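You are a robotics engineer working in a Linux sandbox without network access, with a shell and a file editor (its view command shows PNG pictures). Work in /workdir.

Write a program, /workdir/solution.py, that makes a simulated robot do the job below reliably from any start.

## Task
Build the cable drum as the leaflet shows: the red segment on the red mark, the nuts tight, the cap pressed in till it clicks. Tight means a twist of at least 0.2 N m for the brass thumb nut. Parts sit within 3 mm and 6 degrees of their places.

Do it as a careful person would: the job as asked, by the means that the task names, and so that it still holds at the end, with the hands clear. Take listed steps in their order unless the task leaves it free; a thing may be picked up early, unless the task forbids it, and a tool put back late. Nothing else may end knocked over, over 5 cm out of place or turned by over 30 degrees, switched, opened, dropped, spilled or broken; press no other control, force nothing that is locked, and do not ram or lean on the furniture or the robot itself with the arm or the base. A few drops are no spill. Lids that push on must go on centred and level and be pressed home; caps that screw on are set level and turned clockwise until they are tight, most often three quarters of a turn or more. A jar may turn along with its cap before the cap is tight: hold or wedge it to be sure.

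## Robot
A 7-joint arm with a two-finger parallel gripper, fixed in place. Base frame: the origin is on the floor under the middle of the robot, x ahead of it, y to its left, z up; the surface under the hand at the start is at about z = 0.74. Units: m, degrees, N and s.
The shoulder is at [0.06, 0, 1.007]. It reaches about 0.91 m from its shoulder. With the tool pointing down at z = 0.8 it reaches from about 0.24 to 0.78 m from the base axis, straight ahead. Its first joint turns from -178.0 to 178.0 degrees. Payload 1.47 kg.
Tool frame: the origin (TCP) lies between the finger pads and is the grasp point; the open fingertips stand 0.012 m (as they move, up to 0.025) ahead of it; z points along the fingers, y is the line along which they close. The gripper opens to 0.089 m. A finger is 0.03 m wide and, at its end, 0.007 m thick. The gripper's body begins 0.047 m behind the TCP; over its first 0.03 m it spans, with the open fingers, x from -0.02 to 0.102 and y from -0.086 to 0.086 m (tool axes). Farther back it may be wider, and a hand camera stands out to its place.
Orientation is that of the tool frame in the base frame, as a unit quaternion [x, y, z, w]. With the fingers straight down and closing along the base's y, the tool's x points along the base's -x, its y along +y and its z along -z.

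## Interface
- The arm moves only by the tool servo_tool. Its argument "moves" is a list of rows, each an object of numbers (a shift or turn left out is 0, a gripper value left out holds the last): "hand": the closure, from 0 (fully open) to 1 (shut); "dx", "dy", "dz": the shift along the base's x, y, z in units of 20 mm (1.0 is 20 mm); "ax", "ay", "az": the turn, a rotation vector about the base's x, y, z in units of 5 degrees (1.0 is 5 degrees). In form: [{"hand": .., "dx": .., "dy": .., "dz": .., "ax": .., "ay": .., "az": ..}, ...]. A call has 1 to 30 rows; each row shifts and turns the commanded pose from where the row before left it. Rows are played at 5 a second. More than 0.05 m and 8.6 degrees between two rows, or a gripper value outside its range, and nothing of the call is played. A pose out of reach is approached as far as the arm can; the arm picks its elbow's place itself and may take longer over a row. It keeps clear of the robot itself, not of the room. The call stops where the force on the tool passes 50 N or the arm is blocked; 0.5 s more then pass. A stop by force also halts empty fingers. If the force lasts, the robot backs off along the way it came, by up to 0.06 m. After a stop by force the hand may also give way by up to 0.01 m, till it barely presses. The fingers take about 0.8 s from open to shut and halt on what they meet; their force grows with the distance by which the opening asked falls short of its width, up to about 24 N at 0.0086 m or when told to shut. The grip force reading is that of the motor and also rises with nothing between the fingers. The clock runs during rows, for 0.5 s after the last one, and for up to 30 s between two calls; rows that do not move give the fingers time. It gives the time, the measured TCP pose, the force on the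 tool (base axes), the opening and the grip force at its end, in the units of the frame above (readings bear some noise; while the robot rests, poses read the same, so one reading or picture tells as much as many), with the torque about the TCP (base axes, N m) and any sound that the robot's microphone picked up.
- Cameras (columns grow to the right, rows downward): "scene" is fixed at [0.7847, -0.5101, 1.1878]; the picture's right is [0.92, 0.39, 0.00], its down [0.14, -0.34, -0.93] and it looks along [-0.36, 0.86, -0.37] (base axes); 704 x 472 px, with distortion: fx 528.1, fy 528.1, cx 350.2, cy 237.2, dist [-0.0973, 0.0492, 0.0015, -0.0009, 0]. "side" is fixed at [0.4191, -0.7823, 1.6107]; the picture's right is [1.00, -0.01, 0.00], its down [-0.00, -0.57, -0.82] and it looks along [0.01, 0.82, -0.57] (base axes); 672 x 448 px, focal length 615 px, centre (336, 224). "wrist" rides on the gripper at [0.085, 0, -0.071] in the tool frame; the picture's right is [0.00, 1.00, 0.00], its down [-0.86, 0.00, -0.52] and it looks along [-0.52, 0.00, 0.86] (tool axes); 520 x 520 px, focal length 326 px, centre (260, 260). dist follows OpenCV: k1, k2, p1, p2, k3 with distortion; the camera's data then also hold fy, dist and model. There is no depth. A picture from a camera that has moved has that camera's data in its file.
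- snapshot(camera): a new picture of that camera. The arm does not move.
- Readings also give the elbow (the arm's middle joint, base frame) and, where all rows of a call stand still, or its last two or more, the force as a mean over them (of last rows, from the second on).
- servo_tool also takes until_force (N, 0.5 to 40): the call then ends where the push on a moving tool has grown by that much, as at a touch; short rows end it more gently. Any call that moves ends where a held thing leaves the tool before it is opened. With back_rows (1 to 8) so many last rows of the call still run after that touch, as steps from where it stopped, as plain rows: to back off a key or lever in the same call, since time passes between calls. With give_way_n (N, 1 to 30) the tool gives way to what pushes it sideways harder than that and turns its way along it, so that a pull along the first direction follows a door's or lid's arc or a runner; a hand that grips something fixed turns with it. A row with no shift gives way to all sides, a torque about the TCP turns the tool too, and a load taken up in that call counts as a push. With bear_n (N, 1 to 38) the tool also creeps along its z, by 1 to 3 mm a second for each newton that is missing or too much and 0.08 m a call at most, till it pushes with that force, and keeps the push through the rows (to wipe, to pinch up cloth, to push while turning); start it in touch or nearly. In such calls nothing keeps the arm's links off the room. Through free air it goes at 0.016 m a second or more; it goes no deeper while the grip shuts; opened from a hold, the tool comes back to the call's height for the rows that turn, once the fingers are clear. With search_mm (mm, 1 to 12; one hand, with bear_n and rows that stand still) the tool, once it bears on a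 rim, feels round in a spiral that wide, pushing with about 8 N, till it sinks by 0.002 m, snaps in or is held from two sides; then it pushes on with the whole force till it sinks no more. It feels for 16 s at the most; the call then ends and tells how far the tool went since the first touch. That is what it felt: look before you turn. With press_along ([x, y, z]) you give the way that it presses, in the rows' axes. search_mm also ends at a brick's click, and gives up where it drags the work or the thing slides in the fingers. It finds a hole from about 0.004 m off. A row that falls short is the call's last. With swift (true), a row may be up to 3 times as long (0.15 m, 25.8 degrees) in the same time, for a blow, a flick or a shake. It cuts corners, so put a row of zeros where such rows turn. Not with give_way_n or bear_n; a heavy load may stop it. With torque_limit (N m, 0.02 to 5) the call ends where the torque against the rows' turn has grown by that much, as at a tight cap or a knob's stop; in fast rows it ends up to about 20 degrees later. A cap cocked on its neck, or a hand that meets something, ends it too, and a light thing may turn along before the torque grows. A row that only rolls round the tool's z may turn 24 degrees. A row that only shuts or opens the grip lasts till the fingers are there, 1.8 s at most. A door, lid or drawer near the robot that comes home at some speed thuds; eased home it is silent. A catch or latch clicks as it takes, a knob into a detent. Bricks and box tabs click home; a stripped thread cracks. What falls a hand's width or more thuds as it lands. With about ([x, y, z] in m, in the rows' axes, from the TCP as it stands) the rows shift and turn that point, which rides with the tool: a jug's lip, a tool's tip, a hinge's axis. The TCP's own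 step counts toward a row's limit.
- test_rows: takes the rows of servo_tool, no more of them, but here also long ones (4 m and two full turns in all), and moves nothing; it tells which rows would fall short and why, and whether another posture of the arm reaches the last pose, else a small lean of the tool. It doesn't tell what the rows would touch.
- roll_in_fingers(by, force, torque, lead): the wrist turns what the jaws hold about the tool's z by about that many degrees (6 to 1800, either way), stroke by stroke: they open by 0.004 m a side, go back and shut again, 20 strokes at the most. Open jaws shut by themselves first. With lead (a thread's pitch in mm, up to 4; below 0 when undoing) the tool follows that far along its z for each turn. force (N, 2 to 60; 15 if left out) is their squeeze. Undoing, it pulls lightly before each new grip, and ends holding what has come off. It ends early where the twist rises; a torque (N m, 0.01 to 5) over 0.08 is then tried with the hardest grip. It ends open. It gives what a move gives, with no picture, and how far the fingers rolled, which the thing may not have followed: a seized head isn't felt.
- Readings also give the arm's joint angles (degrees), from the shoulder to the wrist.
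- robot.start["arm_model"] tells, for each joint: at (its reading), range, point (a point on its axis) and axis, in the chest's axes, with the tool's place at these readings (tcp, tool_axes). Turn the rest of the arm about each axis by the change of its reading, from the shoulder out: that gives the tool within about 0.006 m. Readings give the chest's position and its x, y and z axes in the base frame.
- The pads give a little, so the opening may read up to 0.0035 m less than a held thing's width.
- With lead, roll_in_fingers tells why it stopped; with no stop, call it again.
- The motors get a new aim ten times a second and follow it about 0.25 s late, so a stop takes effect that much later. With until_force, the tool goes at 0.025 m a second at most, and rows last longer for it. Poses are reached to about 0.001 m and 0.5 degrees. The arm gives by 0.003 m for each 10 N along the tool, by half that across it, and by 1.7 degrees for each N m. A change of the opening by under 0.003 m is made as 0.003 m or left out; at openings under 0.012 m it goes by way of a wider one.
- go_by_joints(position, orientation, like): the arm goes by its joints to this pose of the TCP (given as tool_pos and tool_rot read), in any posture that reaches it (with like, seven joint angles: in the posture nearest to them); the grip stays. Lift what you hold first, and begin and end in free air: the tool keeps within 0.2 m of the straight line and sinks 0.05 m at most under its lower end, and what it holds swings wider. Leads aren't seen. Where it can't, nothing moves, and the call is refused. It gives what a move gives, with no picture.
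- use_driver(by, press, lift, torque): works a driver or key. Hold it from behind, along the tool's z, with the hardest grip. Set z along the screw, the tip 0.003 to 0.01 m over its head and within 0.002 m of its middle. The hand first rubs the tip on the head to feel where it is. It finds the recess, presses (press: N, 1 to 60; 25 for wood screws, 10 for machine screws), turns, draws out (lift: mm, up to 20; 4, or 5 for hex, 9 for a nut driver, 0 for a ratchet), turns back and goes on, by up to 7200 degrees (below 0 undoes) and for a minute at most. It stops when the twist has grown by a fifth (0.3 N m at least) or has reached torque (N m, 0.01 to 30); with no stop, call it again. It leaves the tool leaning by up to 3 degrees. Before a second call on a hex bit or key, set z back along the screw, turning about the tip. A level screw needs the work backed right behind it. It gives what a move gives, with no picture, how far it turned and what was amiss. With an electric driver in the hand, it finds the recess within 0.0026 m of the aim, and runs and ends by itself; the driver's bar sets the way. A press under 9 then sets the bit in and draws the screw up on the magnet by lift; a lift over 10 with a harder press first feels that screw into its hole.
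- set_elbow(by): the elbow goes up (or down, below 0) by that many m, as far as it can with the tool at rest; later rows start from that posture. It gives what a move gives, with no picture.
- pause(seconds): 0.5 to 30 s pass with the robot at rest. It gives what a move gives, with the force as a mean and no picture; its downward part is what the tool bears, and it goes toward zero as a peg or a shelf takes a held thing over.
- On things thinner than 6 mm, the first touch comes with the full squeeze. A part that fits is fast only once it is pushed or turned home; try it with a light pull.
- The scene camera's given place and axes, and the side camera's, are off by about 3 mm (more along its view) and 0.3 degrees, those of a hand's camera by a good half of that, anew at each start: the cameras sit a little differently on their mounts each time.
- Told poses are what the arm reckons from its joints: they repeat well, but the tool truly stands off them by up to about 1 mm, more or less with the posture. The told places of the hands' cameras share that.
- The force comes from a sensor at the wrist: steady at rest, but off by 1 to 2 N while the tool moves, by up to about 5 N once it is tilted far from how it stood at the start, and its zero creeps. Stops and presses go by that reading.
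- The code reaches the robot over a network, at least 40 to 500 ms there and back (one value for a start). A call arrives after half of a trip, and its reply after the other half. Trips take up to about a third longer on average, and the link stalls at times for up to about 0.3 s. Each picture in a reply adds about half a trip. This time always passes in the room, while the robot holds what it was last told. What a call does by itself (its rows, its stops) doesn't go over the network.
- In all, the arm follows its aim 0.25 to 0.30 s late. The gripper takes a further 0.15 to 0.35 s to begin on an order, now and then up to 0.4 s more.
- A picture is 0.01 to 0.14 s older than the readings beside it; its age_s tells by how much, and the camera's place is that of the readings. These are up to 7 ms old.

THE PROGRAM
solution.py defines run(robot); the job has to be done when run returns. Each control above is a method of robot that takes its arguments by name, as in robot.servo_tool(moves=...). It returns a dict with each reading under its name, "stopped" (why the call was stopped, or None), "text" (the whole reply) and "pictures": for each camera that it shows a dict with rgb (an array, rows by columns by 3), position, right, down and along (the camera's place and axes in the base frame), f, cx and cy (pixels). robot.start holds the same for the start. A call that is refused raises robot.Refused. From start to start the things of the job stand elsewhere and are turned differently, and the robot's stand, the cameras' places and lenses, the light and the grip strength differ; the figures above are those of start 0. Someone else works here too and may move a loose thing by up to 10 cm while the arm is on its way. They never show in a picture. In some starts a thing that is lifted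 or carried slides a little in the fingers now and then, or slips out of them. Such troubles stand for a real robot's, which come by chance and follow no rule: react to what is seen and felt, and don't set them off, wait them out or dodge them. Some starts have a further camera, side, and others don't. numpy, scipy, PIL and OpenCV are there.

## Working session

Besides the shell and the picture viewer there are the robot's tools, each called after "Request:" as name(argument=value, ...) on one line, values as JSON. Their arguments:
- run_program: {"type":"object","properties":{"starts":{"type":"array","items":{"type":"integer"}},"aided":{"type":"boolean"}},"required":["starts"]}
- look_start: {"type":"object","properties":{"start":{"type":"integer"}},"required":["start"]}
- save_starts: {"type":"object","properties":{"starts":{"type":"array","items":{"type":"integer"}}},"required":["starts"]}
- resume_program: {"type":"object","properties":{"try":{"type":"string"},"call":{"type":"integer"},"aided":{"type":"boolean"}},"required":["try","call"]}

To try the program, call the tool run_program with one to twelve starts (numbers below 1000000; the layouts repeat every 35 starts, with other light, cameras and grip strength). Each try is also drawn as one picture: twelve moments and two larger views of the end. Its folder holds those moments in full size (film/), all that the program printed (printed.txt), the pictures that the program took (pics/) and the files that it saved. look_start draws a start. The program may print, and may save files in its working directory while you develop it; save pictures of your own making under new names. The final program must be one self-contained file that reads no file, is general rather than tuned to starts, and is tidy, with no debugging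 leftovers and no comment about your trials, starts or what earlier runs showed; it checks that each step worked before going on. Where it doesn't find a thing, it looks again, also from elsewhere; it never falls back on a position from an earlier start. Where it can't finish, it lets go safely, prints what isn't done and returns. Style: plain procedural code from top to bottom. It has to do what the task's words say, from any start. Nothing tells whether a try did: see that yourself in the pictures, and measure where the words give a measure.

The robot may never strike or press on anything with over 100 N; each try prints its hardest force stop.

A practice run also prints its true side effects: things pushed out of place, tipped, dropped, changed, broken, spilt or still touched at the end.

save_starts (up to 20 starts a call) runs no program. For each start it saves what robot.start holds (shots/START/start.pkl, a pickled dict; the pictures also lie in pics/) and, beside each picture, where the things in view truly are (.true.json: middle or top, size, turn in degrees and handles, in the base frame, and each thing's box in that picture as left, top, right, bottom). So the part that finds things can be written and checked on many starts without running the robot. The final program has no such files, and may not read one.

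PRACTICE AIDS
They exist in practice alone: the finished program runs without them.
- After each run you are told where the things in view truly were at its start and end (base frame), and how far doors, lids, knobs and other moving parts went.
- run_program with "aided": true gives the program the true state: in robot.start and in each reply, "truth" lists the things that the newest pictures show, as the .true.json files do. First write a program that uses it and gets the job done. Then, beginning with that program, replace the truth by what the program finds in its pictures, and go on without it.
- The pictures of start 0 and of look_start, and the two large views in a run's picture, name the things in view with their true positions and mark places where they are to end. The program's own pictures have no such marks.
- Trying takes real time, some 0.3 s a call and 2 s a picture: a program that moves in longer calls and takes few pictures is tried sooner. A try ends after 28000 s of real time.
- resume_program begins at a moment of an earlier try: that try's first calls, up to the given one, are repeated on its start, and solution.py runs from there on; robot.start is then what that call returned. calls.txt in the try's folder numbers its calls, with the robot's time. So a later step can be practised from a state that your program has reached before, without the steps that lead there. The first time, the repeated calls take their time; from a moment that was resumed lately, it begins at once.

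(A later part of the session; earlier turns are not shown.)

```bash
cd /workdir && wc -l src/*.py && cat src/00_head.py src/01_debug.py src/10_geometry.py src/20_kit.py src/30_arm.py
```

```text
    20 src/00_head.py
    32 src/01_debug.py
   191 src/10_geometry.py
   135 src/20_kit.py
   291 src/30_arm.py
   220 src/40_seeing.py
    72 src/45_kit_search.py
   320 src/50_finding.py
   278 src/60_grasps.py
   218 src/70_handling.py
   314 src/80_job.py
  2091 total
"""Builds the cable drum of the leaflet: rim segments, sleeves, top cheek, nuts, anchor pin and cap.

The hub and every part are found by fitting edge models to pictures of the wrist camera. Each part is gripped
with a hold that also suits its seat, or is first laid down a better way round; it is measured again in the
hand, lowered in by touch, and looked at in its seat. Poses are 4 x 4 matrices, lengths are in metres, and all
that is known so far is kept in one dict, the job (see run at the end).
"""
import functools
import itertools

import cv2
import numpy as np
from numpy.linalg import norm
from scipy import ndimage
from scipy.spatial.transform import Rotation

X, Y, Z = np.eye(3)
MM = 0.001


import pickle, time  #D
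np.set_printoptions(precision=2, suppress=True, linewidth=200)  #D
LOG = {"file": None, "views": 0, "t": 0}  #D
def log(*words):  #D
    if LOG["file"]: print(f"{LOG['t']:.0f}", *words, file=LOG["file"], flush=True)  #D
def mm(step): return "[" + " ".join(f"{x * 1e3:.1f}" for x in step[:3]) + (" | " + " ".join(f"{x:.1f}" for x in np.degrees(step[3:])) if len(step) > 3 else "") + "]"  #D
def where(job, frame):  #D
    f = inverse(job["kit"]) @ frame  #D
    return f"{mm(f[:3, 3])} tilt {angle_between(f[:3, 2], Z):.0f} yaw {np.degrees(np.arctan2(f[1, 0], f[0, 0])):.0f}"  #D
def log_call(job, name, arguments, r):  #D
    LOG["t"] = r["t"]; LOG["calls"] = LOG.get("calls", 0) + 1  #D
    extra = {k: v for k, v in r.items() if k not in ("t", "tool_pos", "tool_rot", "wrist_force", "torque", "opening", "grasp_force", "joint angles", "elbow", "text", "pictures", "truth", "chest position", "chest axes", "mean force", "joints allow a turn about the tool's z of") and v is not None and not k.startswith("stopped in")}  #D
    options = {k: v for k, v in arguments.items() if k not in ("moves", "orientation", "position", "like", "until_force")}  #D
    if extra.get("stopped"): extra["stopped"] = extra["stopped"].replace("stopped in ", "").split("; the commanded")[0].replace("the force on the tool changed by as much as was asked", "touch")  #D
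    if extra or options or name != "servo_tool": log("      call", LOG["calls"], name.replace("servo_tool", ""), options or "", "F", r["wrist_force"], extra)  #D
def keep_view(job, reply, view):  #D
    LOG["truth"] = reply.get("truth")  #D
    LOG["views"] += 1; LOG["calls"] = LOG.get("calls", 0) + 1; view["n"] = LOG["views"]  #D
    picture = dict(reply["pictures"]["wrist"]); picture["rgb"] = cv2.imencode(".png", picture["rgb"])[1]  #D
    state = {k: v for k, v in job.items() if k not in ("robot", "reading")}; state["reading"] = {k: v for k, v in job["reading"].items() if k not in ("pictures", "truth")}  #D
    with open("views.pkl", "ab") as f: pickle.dump((picture, state, reply.get("truth")), f)  #D
def true_thing(kind, frame):  #D
    things = LOG.get("truth"); things = things["things"] if isinstance(things, dict) else things  #D
    points = MODELS[kind]["edges"][:, :3]; middle = apply(frame, (points.min(0) + points.max(0)) / 2)  #D
    return middle, min([t for t in things or [] if t["name"] == NAMES[kind]], key=lambda t: norm(middle - t["centre"]), default=None)  #D
def off(kind, frame, axes=np.eye(3)):  #D
    middle, t = true_thing(kind, frame)  #D
    if t is None: return ""  #D
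    miss, tilt = (t["centre"] - middle - Z * 0.0003) @ axes, angle_between(frame[:3, 2], Z)  #D
    fold = (lambda a: min(a, 180 - a)) if kind in ("red", "white", "sleeve") else (lambda a: a)  #D
    return f"TRUTH {mm(miss)} tilt {t['tilt']} vs {tilt:.0f}" if norm(miss) > 0.0025 or abs(fold(tilt) - fold(t["tilt"])) > 3 else ""  #D
def show_hold(hold): return f"w{hold['width'] * 1e3:.0f} t{hold['tilt']} c{hold['cost']:.1f} g{hold['gaps'][0] * 1e3:.0f}" + (f" tip{np.degrees(turn_vector(hold['tip'][:3, :3])).round()}" if hold['tip'][:3, :3].trace() < 2.999 else "")  #D
# ---------------------------------------------------------------- poses and solids

def turn(vector):
    """Rotation matrix of a rotation vector in radians."""
    return cv2.Rodrigues(np.asarray(vector, float))[0]


def turn_vector(rotation):
    return Rotation.from_matrix(rotation).as_rotvec()


def about(axis, degrees):
    return turn(np.asarray(axis, float) * np.radians(degrees))


def pose(position=(0, 0, 0), rotation=None):
    result = np.eye(4)
    result[:3, 3] = position
    if rotation is not None:
        result[:3, :3] = rotation
    return result


def inverse(frame):
    return pose(-frame[:3, :3].T @ frame[:3, 3], frame[:3, :3].T)


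def apply(frame, points):
    return np.asarray(points) @ frame[:3, :3].T + frame[:3, 3]


def shifted(frame, shift):
    return pose(frame[:3, 3] + shift, frame[:3, :3])


def nudged(frame, step):
    """The frame shifted by step[:3] and turned about its own origin by step[3:], both in the parent's axes."""
    return pose(frame[:3, 3] + step[:3], turn(step[3:6]) @ frame[:3, :3])


def difference(goal, frame):
    """The step that nudges frame onto goal."""
    return np.r_[goal[:3, 3] - frame[:3, 3], turn_vector(goal[:3, :3] @ frame[:3, :3].T)]


def unit(vector):
    return np.asarray(vector, float) / max(norm(vector), 1e-12)


def angle_between(first, second):
    return np.degrees(np.arccos(np.clip(unit(first) @ unit(second), -1, 1)))


def swing(source, target):
    """The shortest rotation that takes one direction to another."""
    axis = np.cross(source, target)
    if norm(axis) < 1e-9:
        axis = np.cross(source, X if abs(source[0]) < 0.9 else Y)
    return about(unit(axis), angle_between(source, target))


def leanings(rings):
    """Rotations that lean the z axis by each (tilt, count) toward that many bearings."""
    return [about(Z, 360 * k / count) @ about(X, tilt) for tilt, count in rings for k in range(count)]


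def bearing_of(frame):
    """The compass direction of a frame's x axis, in degrees."""
    return np.degrees(np.arctan2(frame[1, 0], frame[0, 0]))


def polar(radius, degrees, z=0.0):
    return np.array([radius * np.cos(np.radians(degrees)), radius * np.sin(np.radians(degrees)), z])


def disc(radius, low, high, at=(0, 0)):
    return "disc", (radius,), (high - low) / 2, pose((at[0], at[1], (low + high) / 2))


def box(xs, ys, zs, frame=np.eye(4)):
    low, high = np.sort([xs, ys, zs]).T
    half = (high - low) / 2
    return "box", tuple(half[:2]), half[2], frame @ pose((low + high) / 2)


def arc(inner, outer, half_angle, half_height, at):
    """A ring sector that is symmetric about its y axis."""
    return "arc", (outer, inner, np.radians(half_angle)), half_height, pose(at)


def placed(solids, frame):
    return [(shape, size, height, frame @ own) for shape, size, height, own in solids]


def flat_distance(shape, size, x, y):
    """Signed distance to the cross-section of a solid."""
    if shape == "box":
        dx, dy = abs(x) - size[0], abs(y) - size[1]
        return np.hypot(np.maximum(dx, 0), np.maximum(dy, 0)) + np.minimum(np.maximum(dx, dy), 0)
    radius = np.hypot(x, y)
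    if shape == "disc":
        return radius - size[0]
    beyond_end = abs(x) * np.cos(size[2]) - y * np.sin(size[2])
    return np.maximum(np.maximum(radius - size[0], size[1] - radius), beyond_end)


def distance(solid, points):
    """Signed distance from points to a solid."""
    shape, size, height, frame = solid
    local = (points - frame[:3, 3]) @ frame[:3, :3]
    flat, tall = flat_distance(shape, size, local[..., 0], local[..., 1]), abs(local[..., 2]) - height
    return np.hypot(np.maximum(flat, 0), np.maximum(tall, 0)) + np.minimum(np.maximum(flat, tall), 0)


def hidden(points, eye, solids, grow):
    """Which of the points the solids, grown by a margin, hide from the eye."""
    result = np.zeros(len(points), bool)
    if not len(points):
        return result
    centre = points.mean(0)
    spread, sight = norm(points - centre, axis=1).max(), eye - centre
    for shape, size, height, frame in solids:
        offset = frame[:3, 3] - centre
        aside = offset - sight * min(max(offset @ sight / (sight @ sight), 0), 1)
        if (aside @ aside) ** 0.5 > spread + sum(size[:2]) + height + grow:
            continue
        start = (points - frame[:3, 3]) @ frame[:3, :3]
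        ray = (eye - frame[:3, 3]) @ frame[:3, :3] - start + 1e-12
        enter, leave = np.zeros(len(points)), np.ones(len(points))
        for axis, half in enumerate((*size, height)) if shape == "box" else [(2, height)]:
            first, second = (-half - grow - start[:, axis]) / ray[:, axis], (half + grow - start[:, axis]) / ray[:, axis]
            enter, leave = np.maximum(enter, np.minimum(first, second)), np.minimum(leave, np.maximum(first, second))
        if shape != "box":
            square = ray[:, 0] ** 2 + ray[:, 1] ** 2
            middle = -(start[:, 0] * ray[:, 0] + start[:, 1] * ray[:, 1]) / square
            reach = middle ** 2 - (start[:, 0] ** 2 + start[:, 1] ** 2 - (size[0] + grow) ** 2) / square
            reach = np.sqrt(np.maximum(reach, 0))
            enter, leave = np.maximum(enter, middle - reach), np.minimum(leave, middle + reach)
        hit = leave > enter
        if shape == "arc" and hit.any():
            along = enter[hit, None] + (leave - enter)[hit, None] * np.linspace(0, 1, 14) ** 2
            x, y = start[hit, :1] + along * ray[hit, :1], start[hit, 1:2] + along * ray[hit, 1:2]
            hit[hit] = (flat_distance(shape, size, x, y) < grow).any(1)
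        result |= hit
    return result


# ---------------------------------------------------------------- edges of models

def rim(radius, z, at=(0, 0), span=(0, 360), step=0.002):
    """Samples of a circular edge: one row of point and tangent each."""
    count = max(12, int(radius * np.radians(span[1] - span[0]) / step))
    angles = np.radians(span[0] + (span[1] - span[0]) * (np.arange(count) + 0.5) / count)
    cos, sin, one = np.cos(angles), np.sin(angles), np.ones(count)
    return np.c_[at[0] + radius * cos, at[1] + radius * sin, z * one, -sin, cos, 0 * one]


def line(*corners, step=0.002):
    """Samples of the straight edges that join the corners."""
    rows = []
    for start, end in zip(np.array(corners[:-1], float), np.array(corners[1:], float)):
        count = max(2, int(norm(end - start) / step))
        points = start + (end - start) * ((np.arange(count) + 0.5) / count)[:, None]
        rows.append(np.c_[points, np.tile(unit(end - start), (count, 1))])
    return np.vstack(rows)


def wall(radius, low, high, at=(0, 0), step=0.002):
    """Samples of a cylinder's axis with its radius; the two outlines follow from the eye's place."""
    heights = line((*at[:2], low), (*at[:2], high), step=step)[:, :3]
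    return np.c_[heights, np.full(len(heights), radius)]


def model(solids, edges, walls=(), pieces=()):
    """A shape: its solids, its sharp edges, its round walls, and corner points of its coloured convex pieces."""
    return {"solids": solids, "edges": np.vstack(edges), "walls": np.vstack([np.zeros((0, 4)), *walls]), "pieces": pieces}


def outline(shape, frame, eye):
    """Points and tangents, in the model's own axes, of the edges that face the eye."""
    eye = apply(inverse(frame), eye)
    centres, radii = shape["walls"][:, :3], shape["walls"][:, 3:]
    toward = (eye - centres) * [1, 1, 0]
    away = norm(toward, axis=1, keepdims=True) + 1e-9
    cos = np.minimum(radii / away, 1)
    across = np.cross(toward, Z) / away * np.sqrt(1 - cos ** 2) * radii
    centres = centres + toward / away * cos * radii
    sides = np.vstack([centres + across, centres - across])[np.tile(cos[:, 0] < 0.6, 2)]
    edges = np.vstack([shape["edges"], np.c_[sides, np.tile(Z, (len(sides), 1))]])
    edges = edges[~hidden(edges[:, :3], eye, shape["solids"], -0.0001)]
    return edges[:, :3], edges[:, 3:]


# ---------------------------------------------------------------- the kit
# The kit frame lies on the drum's axis at the top of the parts board; its -y points at the red mark.

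TABLE_HEIGHT, TABLE_TOP, TABLE_FRONT = 0.74, -0.013, -0.2
HUB_UNDERSIDE, HUB_TOP, PIN_TOP, STUD_TOP, TUBE_TOP = 0.03, 0.035, 0.049, 0.081, 0.0895
RIM_RADIUS, STUD_RADIUS = 0.083, 0.054
RIM_TOP = HUB_TOP + 0.024
CHEEK_TOP = RIM_TOP + 0.005
RED_SLOT, WHITE_SLOTS, STUD_ANGLES = 270, (90, 30, 150, 330, 210), (120, 0, 240)
STUDS = [polar(STUD_RADIUS, angle) for angle in STUD_ANGLES]
PINS = [polar(RIM_RADIUS, slot + side) for slot in (RED_SLOT, *WHITE_SLOTS) for side in (-18, 18)]
ANCHOR = polar(RIM_RADIUS, RED_SLOT)

HUB = model(
    [box((-0.068, 0.068), (-0.068, 0.068), (0, 0.012)), disc(0.1, HUB_UNDERSIDE, HUB_TOP), disc(0.0159, 0, TUBE_TOP)]
    + [disc(0.003, HUB_TOP, PIN_TOP, at) for at in PINS] + [disc(0.004, HUB_TOP, STUD_TOP, at) for at in STUDS],
    [rim(0.0998, HUB_TOP, step=0.004), rim(0.0159, TUBE_TOP), rim(0.01355, TUBE_TOP),
     line((0, -0.0706, HUB_TOP), (0.0112, -0.045, HUB_TOP), (-0.0112, -0.045, HUB_TOP), (0, -0.0706, HUB_TOP)),
     line(*[(x, y, HUB_TOP) for x, y in ((-0.0122, -0.099), (-0.0122, -0.0948), (0.0122, -0.0948), (0.0122, -0.099))])]
    + [rim(0.0021, PIN_TOP, at) for at in PINS] + [rim(0.0031, STUD_TOP, at) for at in STUDS],
    [wall(0.0159, HUB_TOP, TUBE_TOP - 0.002, step=0.003)]
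    + [wall(0.003, HUB_TOP + 0.002, PIN_TOP - 0.003, at) for at in PINS]
    + [wall(0.004, HUB_TOP + 0.002, STUD_TOP - 0.003, at) for at in STUDS])

BOARD = box((-0.38, 0.38), (-0.165, 0.105), (TABLE_TOP - 0.02, 0))
TABLE = box((-0.585, 0.585), (TABLE_FRONT, 0.3), (TABLE_TOP - 0.04, TABLE_TOP))
PEGS = [disc(0.003, 0, 0.008, (x, -0.138)) for x in (-0.1, -0.048, 0.004, 0.065, 0.125, 0.185)]
PIN_BLOCK = box((0.322, 0.348), (-0.151, -0.125), (0, 0.028))
LABEL = box((-0.167, -0.089), (0.078, 0.1), (-0.002, 0))
LEAFLET_PLACE, LEAFLET_SLOPE = pose((0, 0.115, TABLE_TOP)), pose(rotation=about(X, -27))
LEAFLET_CORNERS = [(-0.21, 0, 0), (-0.21, 0, 0.297), (0.21, 0, 0.297), (0.21, 0, 0), (-0.21, 0, 0)]
LEAFLET = model([box((-0.218, 0.218), (0, 0.03), (0, 0.305), LEAFLET_SLOPE), box((-0.224, 0.224), (0, 0.2), (0, 0.004))],
                [line(*apply(LEAFLET_SLOPE, LEAFLET_CORNERS), step=0.01)])
WALLS = [box((-1, 1), (0.3, 0.5), (-1, 2)), box((-0.8, -0.6), (-1, 1), (-1, 2))]
CHEEK_REST = pose((0.255, 0, 0.013))
CHEEK_STAND = [disc(0.04, 0, 0.008, CHEEK_REST[:2, 3]), disc(0.0125, 0.008, 0.012, CHEEK_REST[:2, 3])]
FURNITURE = [BOARD, TABLE, PIN_BLOCK, *CHEEK_STAND, *PEGS, *WALLS]
ROBOT_FOOT = [box((-0.2, 0.2), (-0.2, 0.2), (0, 0.745)), disc(0.085, 0.7, 1.06, (0.06, 0))]


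def segment_model(holes):
    """A rim segment about the middle of its bolt circle, bulging toward +y."""
    centre = np.array([0, -RIM_RADIUS, 0])
    radii, half_angle, faces = (0.072, 0.094), 29.4, (-0.012, 0.012)
    ends = (90 - half_angle, 90 + half_angle)
    edges = [rim(radius, z, centre, ends, 0.003) for radius in radii for z in faces]
< truncated lines 304-397 >
...undo, points = start["arm_model"], np.eye(4), []
    for point, axis, reading in zip(told["point"], told["axis"], told["at"]):
        points.append(apply(undo, point))
        undo = undo @ pose(point, about(unit(axis), -reading)) @ pose(-np.array(point))
    links = np.diff([points[0], points[3], points[5], apply(undo, told["tcp"])], axis=0)[:, ::2]
    return {"shoulder": points[0] + start["chest position"], "links": links}


def solve_arm(job, tools):
    """Elbow-up joint angles for tool poses, the reach left to spare, and spheres around wrist and forearm."""
    upper, fore, hand = job["arm"]["links"]
    long_upper, long_fore = norm(upper), norm(fore)
    position, tool_x, tool_y, tool_z = (np.asarray(tools)[:, None, :3, k] for k in (3, 0, 1, 2))

    def chain(roll):
        offset = tool_x * np.cos(roll)[..., None] - tool_y * np.sin(roll)[..., None]
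        wrist = position - hand[1] * tool_z + hand[0] * offset
        x, y, z = np.moveaxis(wrist - job["arm"]["shoulder"], -1, 0)
        span = np.sqrt(x * x + y * y + z * z)
        bend = np.arccos(np.clip((span ** 2 - long_upper ** 2 - long_fore ** 2) / (2 * long_upper * long_fore), -1, 1))
        rise = np.arctan2(np.hypot(x, y), z) - np.arctan2(long_fore * np.sin(bend), long_upper + long_fore * np.cos(bend))
        first, pitch = np.arctan2(y, x), rise + bend - np.arctan2(*fore)
        second = rise - np.arctan2(*upper)
        forearm = np.stack([np.sin(pitch) * np.cos(first), np.sin(pitch) * np.sin(first), np.cos(pitch)], -1)
        side = np.stack([-np.sin(first), np.cos(first), 0 * first], -1)
        hinge = np.cross(offset, tool_z)
        fifth = np.arctan2((np.cross(side, hinge) * forearm).sum(-1), (side * hinge).sum(-1))
        sixth = np.arctan2((np.cross(hinge, forearm) * tool_z).sum(-1), (forearm * tool_z).sum(-1))
        joints = np.stack([first, second, 0 * first, pitch - second, fifth, sixth, roll + 0 * first], -1)
        return (hinge * forearm).sum(-1), joints, long_upper + long_fore - span, wrist, forearm

    rolls = np.radians(np.arange(-180, 181, 10.0))
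    skew, joints = chain(rolls[None])[:2]
    crossing = skew[:, :-1] * skew[:, 1:] <= 0
    best = np.where(crossing, abs(joints[:, :-1, 4]), 9).argmin(1)
    before, after = skew[np.arange(len(best)), best], skew[np.arange(len(best)), best + 1]
    roll = rolls[best] + np.radians(10) * np.clip(before / (before - after + 1e-12), 0, 1)
    _, joints, spare, wrist, forearm = chain(roll[:, None])
    centres = [position - back * tool_z for back in (0.16, 0.2, 0.25)]
    centres += [wrist - back * forearm for back in (0, 0.08, 0.16, 0.24)]
    return np.degrees(joints[:, 0]), spare[:, 0], np.concatenate(centres, 1)


def strain(joints, spare):
    """A cost of arm postures that is infinite where the arm cannot work."""
    fourth, fifth, sixth, seventh = joints[:, 3], abs(joints[:, 4]), joints[:, 5], abs(joints[:, 6])
    possible = (spare > 0.005) & (fourth < 168) & (fifth < 120) & (sixth > -60) & (sixth < 128) & (seventh < 155)
    cost = (np.maximum(0.03 - spare, 0) * 60 + np.maximum(seventh - 100, 0) / 40 + np.maximum(fifth - 60, 0) / 60
            + np.maximum(fourth - 135, 0) / 10 + np.maximum(20 - sixth, 0) / 60)
    return np.where(possible, cost, np.inf)


def shunning(job, tools):
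    """A cost of tool poses that are like those at which something went wrong before."""
    cost = np.zeros(len(tools))
    for other in job["shunned"]:
        near = norm(tools[:, :3, 3] - other[:3, 3], axis=1) < 0.06
        cost += 4 * (near & (tools[:, :3, 2] @ other[:3, 2] > 0.93) & (tools[:, :3, 0] @ other[:3, 0] > 0.8))
    return cost


def obstacles(job, without=None):
    """Every known solid in the base frame but one part."""
    solids = ROBOT_FOOT + placed(FURNITURE + HUB["solids"], job["kit"]) + placed(LEAFLET["solids"], job["leaflet"])
    for part in job["parts"]:
        if part is not without and part is not job["held"]:
            solids += placed(MODELS[part["kind"]]["solids"], part["pose"])
    return solids


def built_solids(job, without=None):
    """The solids of the parts that are built in, but one."""
    built = [part for part in job["parts"] if part["built"] and part is not without]
    return [solid for part in built for solid in placed(MODELS[part["kind"]]["solids"], part["pose"])]


def clearance(tools, spheres, arm, solids):
    """For each tool pose, how much more room than it wants the hand and the arm have, up to 1 cm."""
    tools = np.asarray(tools)
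    points = np.concatenate([spheres[:, :3] @ tools[:, :3, :3].transpose(0, 2, 1) + tools[:, None, :3, 3], arm], 1)
    radii = np.tile(np.r_[spheres[:, 3], np.full(arm.shape[1], 0.055)], len(tools))
    owner = np.repeat(np.arange(len(tools)), points.shape[1])
    points = points.reshape(-1, 3)
    low, high = (points - radii[:, None] - 0.01).T.copy(), (points + radii[:, None] + 0.01).T.copy()
    result = np.full(len(tools), 0.01)
    for solid in solids:
        shape, size, height, frame = solid
        extent = abs(frame[:3, :3]) @ [size[0], size[1] if shape == "box" else size[0], height]
        near = np.flatnonzero(low[2] < frame[2, 3] + extent[2])
        for axis in (0, 1):
            near = near[(low[axis, near] < frame[axis, 3] + extent[axis]) & (high[axis, near] > frame[axis, 3] - extent[axis])]
        np.minimum.at(result, owner[near], distance(solid, points[near]) - radii[near])
    return result


def rate_poses(job, tools, spheres, solids):
    """The cost of putting the hand at each of the poses; infinite where it is out of reach or has no room."""
    tools = np.asarray(tools)
    joints, spare, arm = solve_arm(job, tools)
    cost = strain(joints, spare)
    usable = np.flatnonzero(np.isfinite(cost))
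    for first in range(0, len(usable), 100):
        batch = usable[first:first + 100]
        room = clearance(tools[batch], spheres, arm[batch], solids)
        cost[batch] += np.where(room < 0, np.inf, np.maximum(0.003 - room, 0) * 300)
    return cost


# ---------------------------------------------------------------- moving

def command(job, name, **arguments):
    """Calls a control of the robot and keeps its readings; a refused call counts as a stop on the spot."""
    try:
        reply = getattr(job["robot"], name)(**arguments)
    except job["robot"].Refused:
        reply = dict(job["reading"], stopped="refused", heard=None)
    job["reading"] = reply
    job["clicked"] |= any(sound in str(reply.get("heard")) for sound in ("click", "snap"))
    job["slipped"] |= "left the tool" in str(reply.get("stopped"))
    log_call(job, name, arguments, reply)  #D
    return reply


def tool_pose(job):
    return pose(job["reading"]["tool_pos"], Rotation.from_quat(job["reading"]["tool_rot"]).as_matrix())


def tool_rotation(heading, tilt):
    """Fingers down with the camera toward the heading; a positive tilt raises the camera."""
    return about(Z, heading) @ about(Y, -tilt) @ about(X, 180)


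def roll_between(start, goal):
    """The turn about the tool's z, in degrees, that is left once the tool points the goal's way."""
    left = (swing(start[:3, 2], goal[:3, 2]) @ start[:3, :3]).T @ goal[:3, :3]
    return np.degrees(np.arctan2(left[1, 0], left[0, 0]))


def sweep(start, goal, step, angle_step=6.0, roll=None):
    """Poses along the straight way from start to goal, with a given roll about the tool's z if it matters."""
    roll = roll_between(start, goal) if roll is None else roll
    tilt, shift = turn_vector(swing(start[:3, 2], goal[:3, 2])), goal[:3, 3] - start[:3, 3]
    count = int(max(norm(shift) / step, np.hypot(roll, np.degrees(norm(tilt))) / angle_step)) + 1
    return [pose(start[:3, 3] + share * shift, turn(share * tilt) @ start[:3, :3] @ about(Z, share * roll))
            for share in np.arange(1, count + 1) / count]


def rows_along(start, poses):
    """The rows of servo_tool that lead from a start through the poses."""
    steps = [difference(after, before) for before, after in zip([start, *poses], poses)]
    return [dict(zip(("dx", "dy", "dz", "ax", "ay", "az"), map(float, np.r_[step[:3] / 0.02, np.degrees(step[3:]) / 5])))
            for step in steps]


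def follow(job, poses, rest=1, **options):
    """Plays a list of poses; tells whether the arm got through them unstopped."""
    for first in range(0, len(poses), 26):
        rows = rows_along(tool_pose(job), poses[first:first + 26])
        if command(job, "servo_tool", moves=rows + [{}] * rest, **options)["stopped"]:
            return False
    return True


def glide(job, goal, step=0.02, rest=1, **options):
    """Goes straight to a pose; tells whether the arm got there unstopped."""
    return follow(job, sweep(tool_pose(job), goal, step), rest, **options)


def set_hand(job, opening):
    command(job, "servo_tool", moves=[{"hand": float(np.clip(1 - opening / OPEN, 0, 1))}])


def moving_spheres(job):
    """The hand as it stands with what it carries."""
    load = placed(MODELS[job["held"]["kind"]]["solids"], job["grip"]) if job["held"] else []
    return np.vstack([hand_spheres(round(job["reading"]["opening"], 3)), spheres_on(load, 0.006, 0.001)])


def raised(job, tool, height):
    """The pose lifted to at least a height over the board, and drawn in where the arm would be stretched."""
    tool = shifted(tool, Z * max(job["kit"][2, 3] + height - tool[2, 3], 0))
    inward = unit((job["arm"]["shoulder"] - tool[:3, 3]) * [1, 1, 0])
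    return shifted(tool, inward * 1.1 * max(0.012 - solve_arm(job, [tool])[1][0], 0)) if height > 0 else tool


def edge_distance(job, tool):
    """How far behind the table's front edge the held part is with the hand at a pose."""
    return (inverse(job["kit"]) @ tool @ job["grip"])[1, 3] - TABLE_FRONT


def over_board(job, tool, margin=0.065):
    """The pose drawn back, so that what the hand carries is at least a margin behind the table's front edge."""
    return shifted(tool, job["kit"][:3, 1] * max(margin - edge_distance(job, tool), 0)) if job["held"] else tool


def leave_hub(job):
    """Draws a part that was gripped with one end under the hub's disc out from there."""
    body = apply(tool_pose(job) @ job["grip"], MODELS[job["held"]["kind"]]["edges"][:, :3]) - job["kit"][:3, 3]
    innermost = min(body[body[:, 2] < HUB_UNDERSIDE - 0.002] * [1, 1, 0], key=norm, default=X)
    if norm(innermost) < 0.103:
        glide(job, shifted(tool_pose(job), unit(innermost) * 0.109 - innermost + Z * 0.002), 0.005, until_force=10)


def leave_edge(job):
    """Brings a part that was picked up near the table's front edge in over the board, as far as there is room."""
    start, spheres, solids = tool_pose(job), moving_spheres(job), obstacles(job)
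    margins = [margin for margin in (0.12, 0.1, 0.08, 0.06) if margin > edge_distance(job, start) + 0.03]
    for margin, rise in sorted(itertools.product(margins, (0, 0.012, 0.024)), key=lambda way: 2 * way[1] - way[0]):
        above = shifted(start, Z * rise)
        inward = sweep(above, over_board(job, shifted(above, Z * 0.012), margin), 0.01)
        if np.isfinite(rate_poses(job, inward, spheres + [0, 0, 0, 0.004], solids)).all():
            follow(job, sweep(start, above, 0.012) + inward)
            return


def find_route(job, goal):
    """The lowest free way to the goal: up, across, with the wrist turning within its range, and down."""
    start, solids = tool_pose(job), obstacles(job)
    spheres = moving_spheres(job)
    joints, _, arm = solve_arm(job, [start, goal])
    wanted_room = min(0.008, clearance([start, goal], spheres, arm, solids).min() - 0.001)
    wrist_turn = joints[1, 6] - job["reading"]["joint angles"][6]
    front = apply(job["kit"], (0, -0.1, 0))
    short = norm((goal - start)[:2, 3]) < 0.03
    for detour, height in itertools.product((False, True), (0, 0.08, 0.1, 0.125, 0.15, 0.18, 0.22, 0.27, 0.33)[not short:]):
        first, last = (raised(job, over_board(job, end) if height and not detour else end, height) for end in (start, goal))
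        roll = roll_between(first, last)
        roll += 360 * round((wrist_turn - roll) / 360)
        across = sweep(first, last, 0.025, 7.0, roll)
        if detour:
            bulge = (front - across[len(across) // 2][:3, 3]) * [1, 1, 0]
            across = sweep(first, last, 0.025 / (1 + 3 * norm(bulge) / (norm(last[:3, 3] - first[:3, 3]) + 0.02)), 7.0, roll)
            across = [shifted(step, bulge * np.sin(np.pi * (k + 1) / len(across))) for k, step in enumerate(across)]
        way = sweep(start, first, 0.02) + across + sweep(last, goal, 0.02)
        joints, spare, arm = solve_arm(job, way)
        if spare.min() < 0.002 or joints[:, 3].max() > 172 or joints[:, 5].max() > 135:
            continue
        room = clearance(way, spheres, arm, solids)
        ends = np.minimum(*(norm(np.array(way)[:, :3, 3] - end[:3, 3], axis=1) for end in (start, goal)))
        if (room >= np.minimum(wanted_room + ends * 0.1, 0.008)).all():
            return way
    return None


def in_the_open(job, tool):
    """The pose drawn away from the walls and lifted well above the bench."""
    across, back, _ = apply(inverse(job["kit"]), tool[:3, 3])
    return raised(job, shifted(tool, job["kit"][:3, :3] @ [max(-0.25 - across, 0), min(-0.05 - back, 0), 0]), 0.3)


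def change_posture(job, goal):
    """Goes by joints to the elbow-up posture that suits the goal; in the open, as the hand swings wide on such a way."""
    high, clear, above = raised(job, tool_pose(job), 0.3), in_the_open(job, tool_pose(job)), in_the_open(job, goal)
    glide(job, high)
    glide(job, clear)
    if norm((tool_pose(job) - clear)[:3, 3]) < 0.1:
        like = [float(angle) for angle in solve_arm(job, [above])[0][0]]
        orientation = Rotation.from_matrix(above[:3, :3]).as_quat().tolist()
        command(job, "go_by_joints", position=above[:3, 3].tolist(), orientation=orientation, like=like)


def posture_has_drifted(job):
    now, wanted = np.array(job["reading"]["joint angles"]), solve_arm(job, [tool_pose(job)])[0][0]
    return abs(now[2]) > 70 or abs(now[4] - wanted[4]) > 50 or abs(now[6] - wanted[6]) > 50


def has_dropped(job):
    return job["held"] is not None and (job["slipped"] or job["reading"]["opening"] < 0.003)


def travel(job, goal):
    """Takes the hand to a pose in free air; tells whether it arrived."""
    for attempt in range(3):
        if attempt or (not job["held"] and posture_has_drifted(job)):
            change_posture(job, goal)
        way = find_route(job, goal)
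        if way and follow(job, way):
            error = difference(goal, tool_pose(job))
            if norm(error[:3]) < 0.004 and norm(error[3:]) < 0.03:
                return True
        log("   travel failed", way is not None, mm(difference(goal, tool_pose(job))), job["reading"]["joint angles"], solve_arm(job, [goal])[0][0].round())  #D
        if has_dropped(job):
            return False
    job["shunned"].append(goal)
    return False
```

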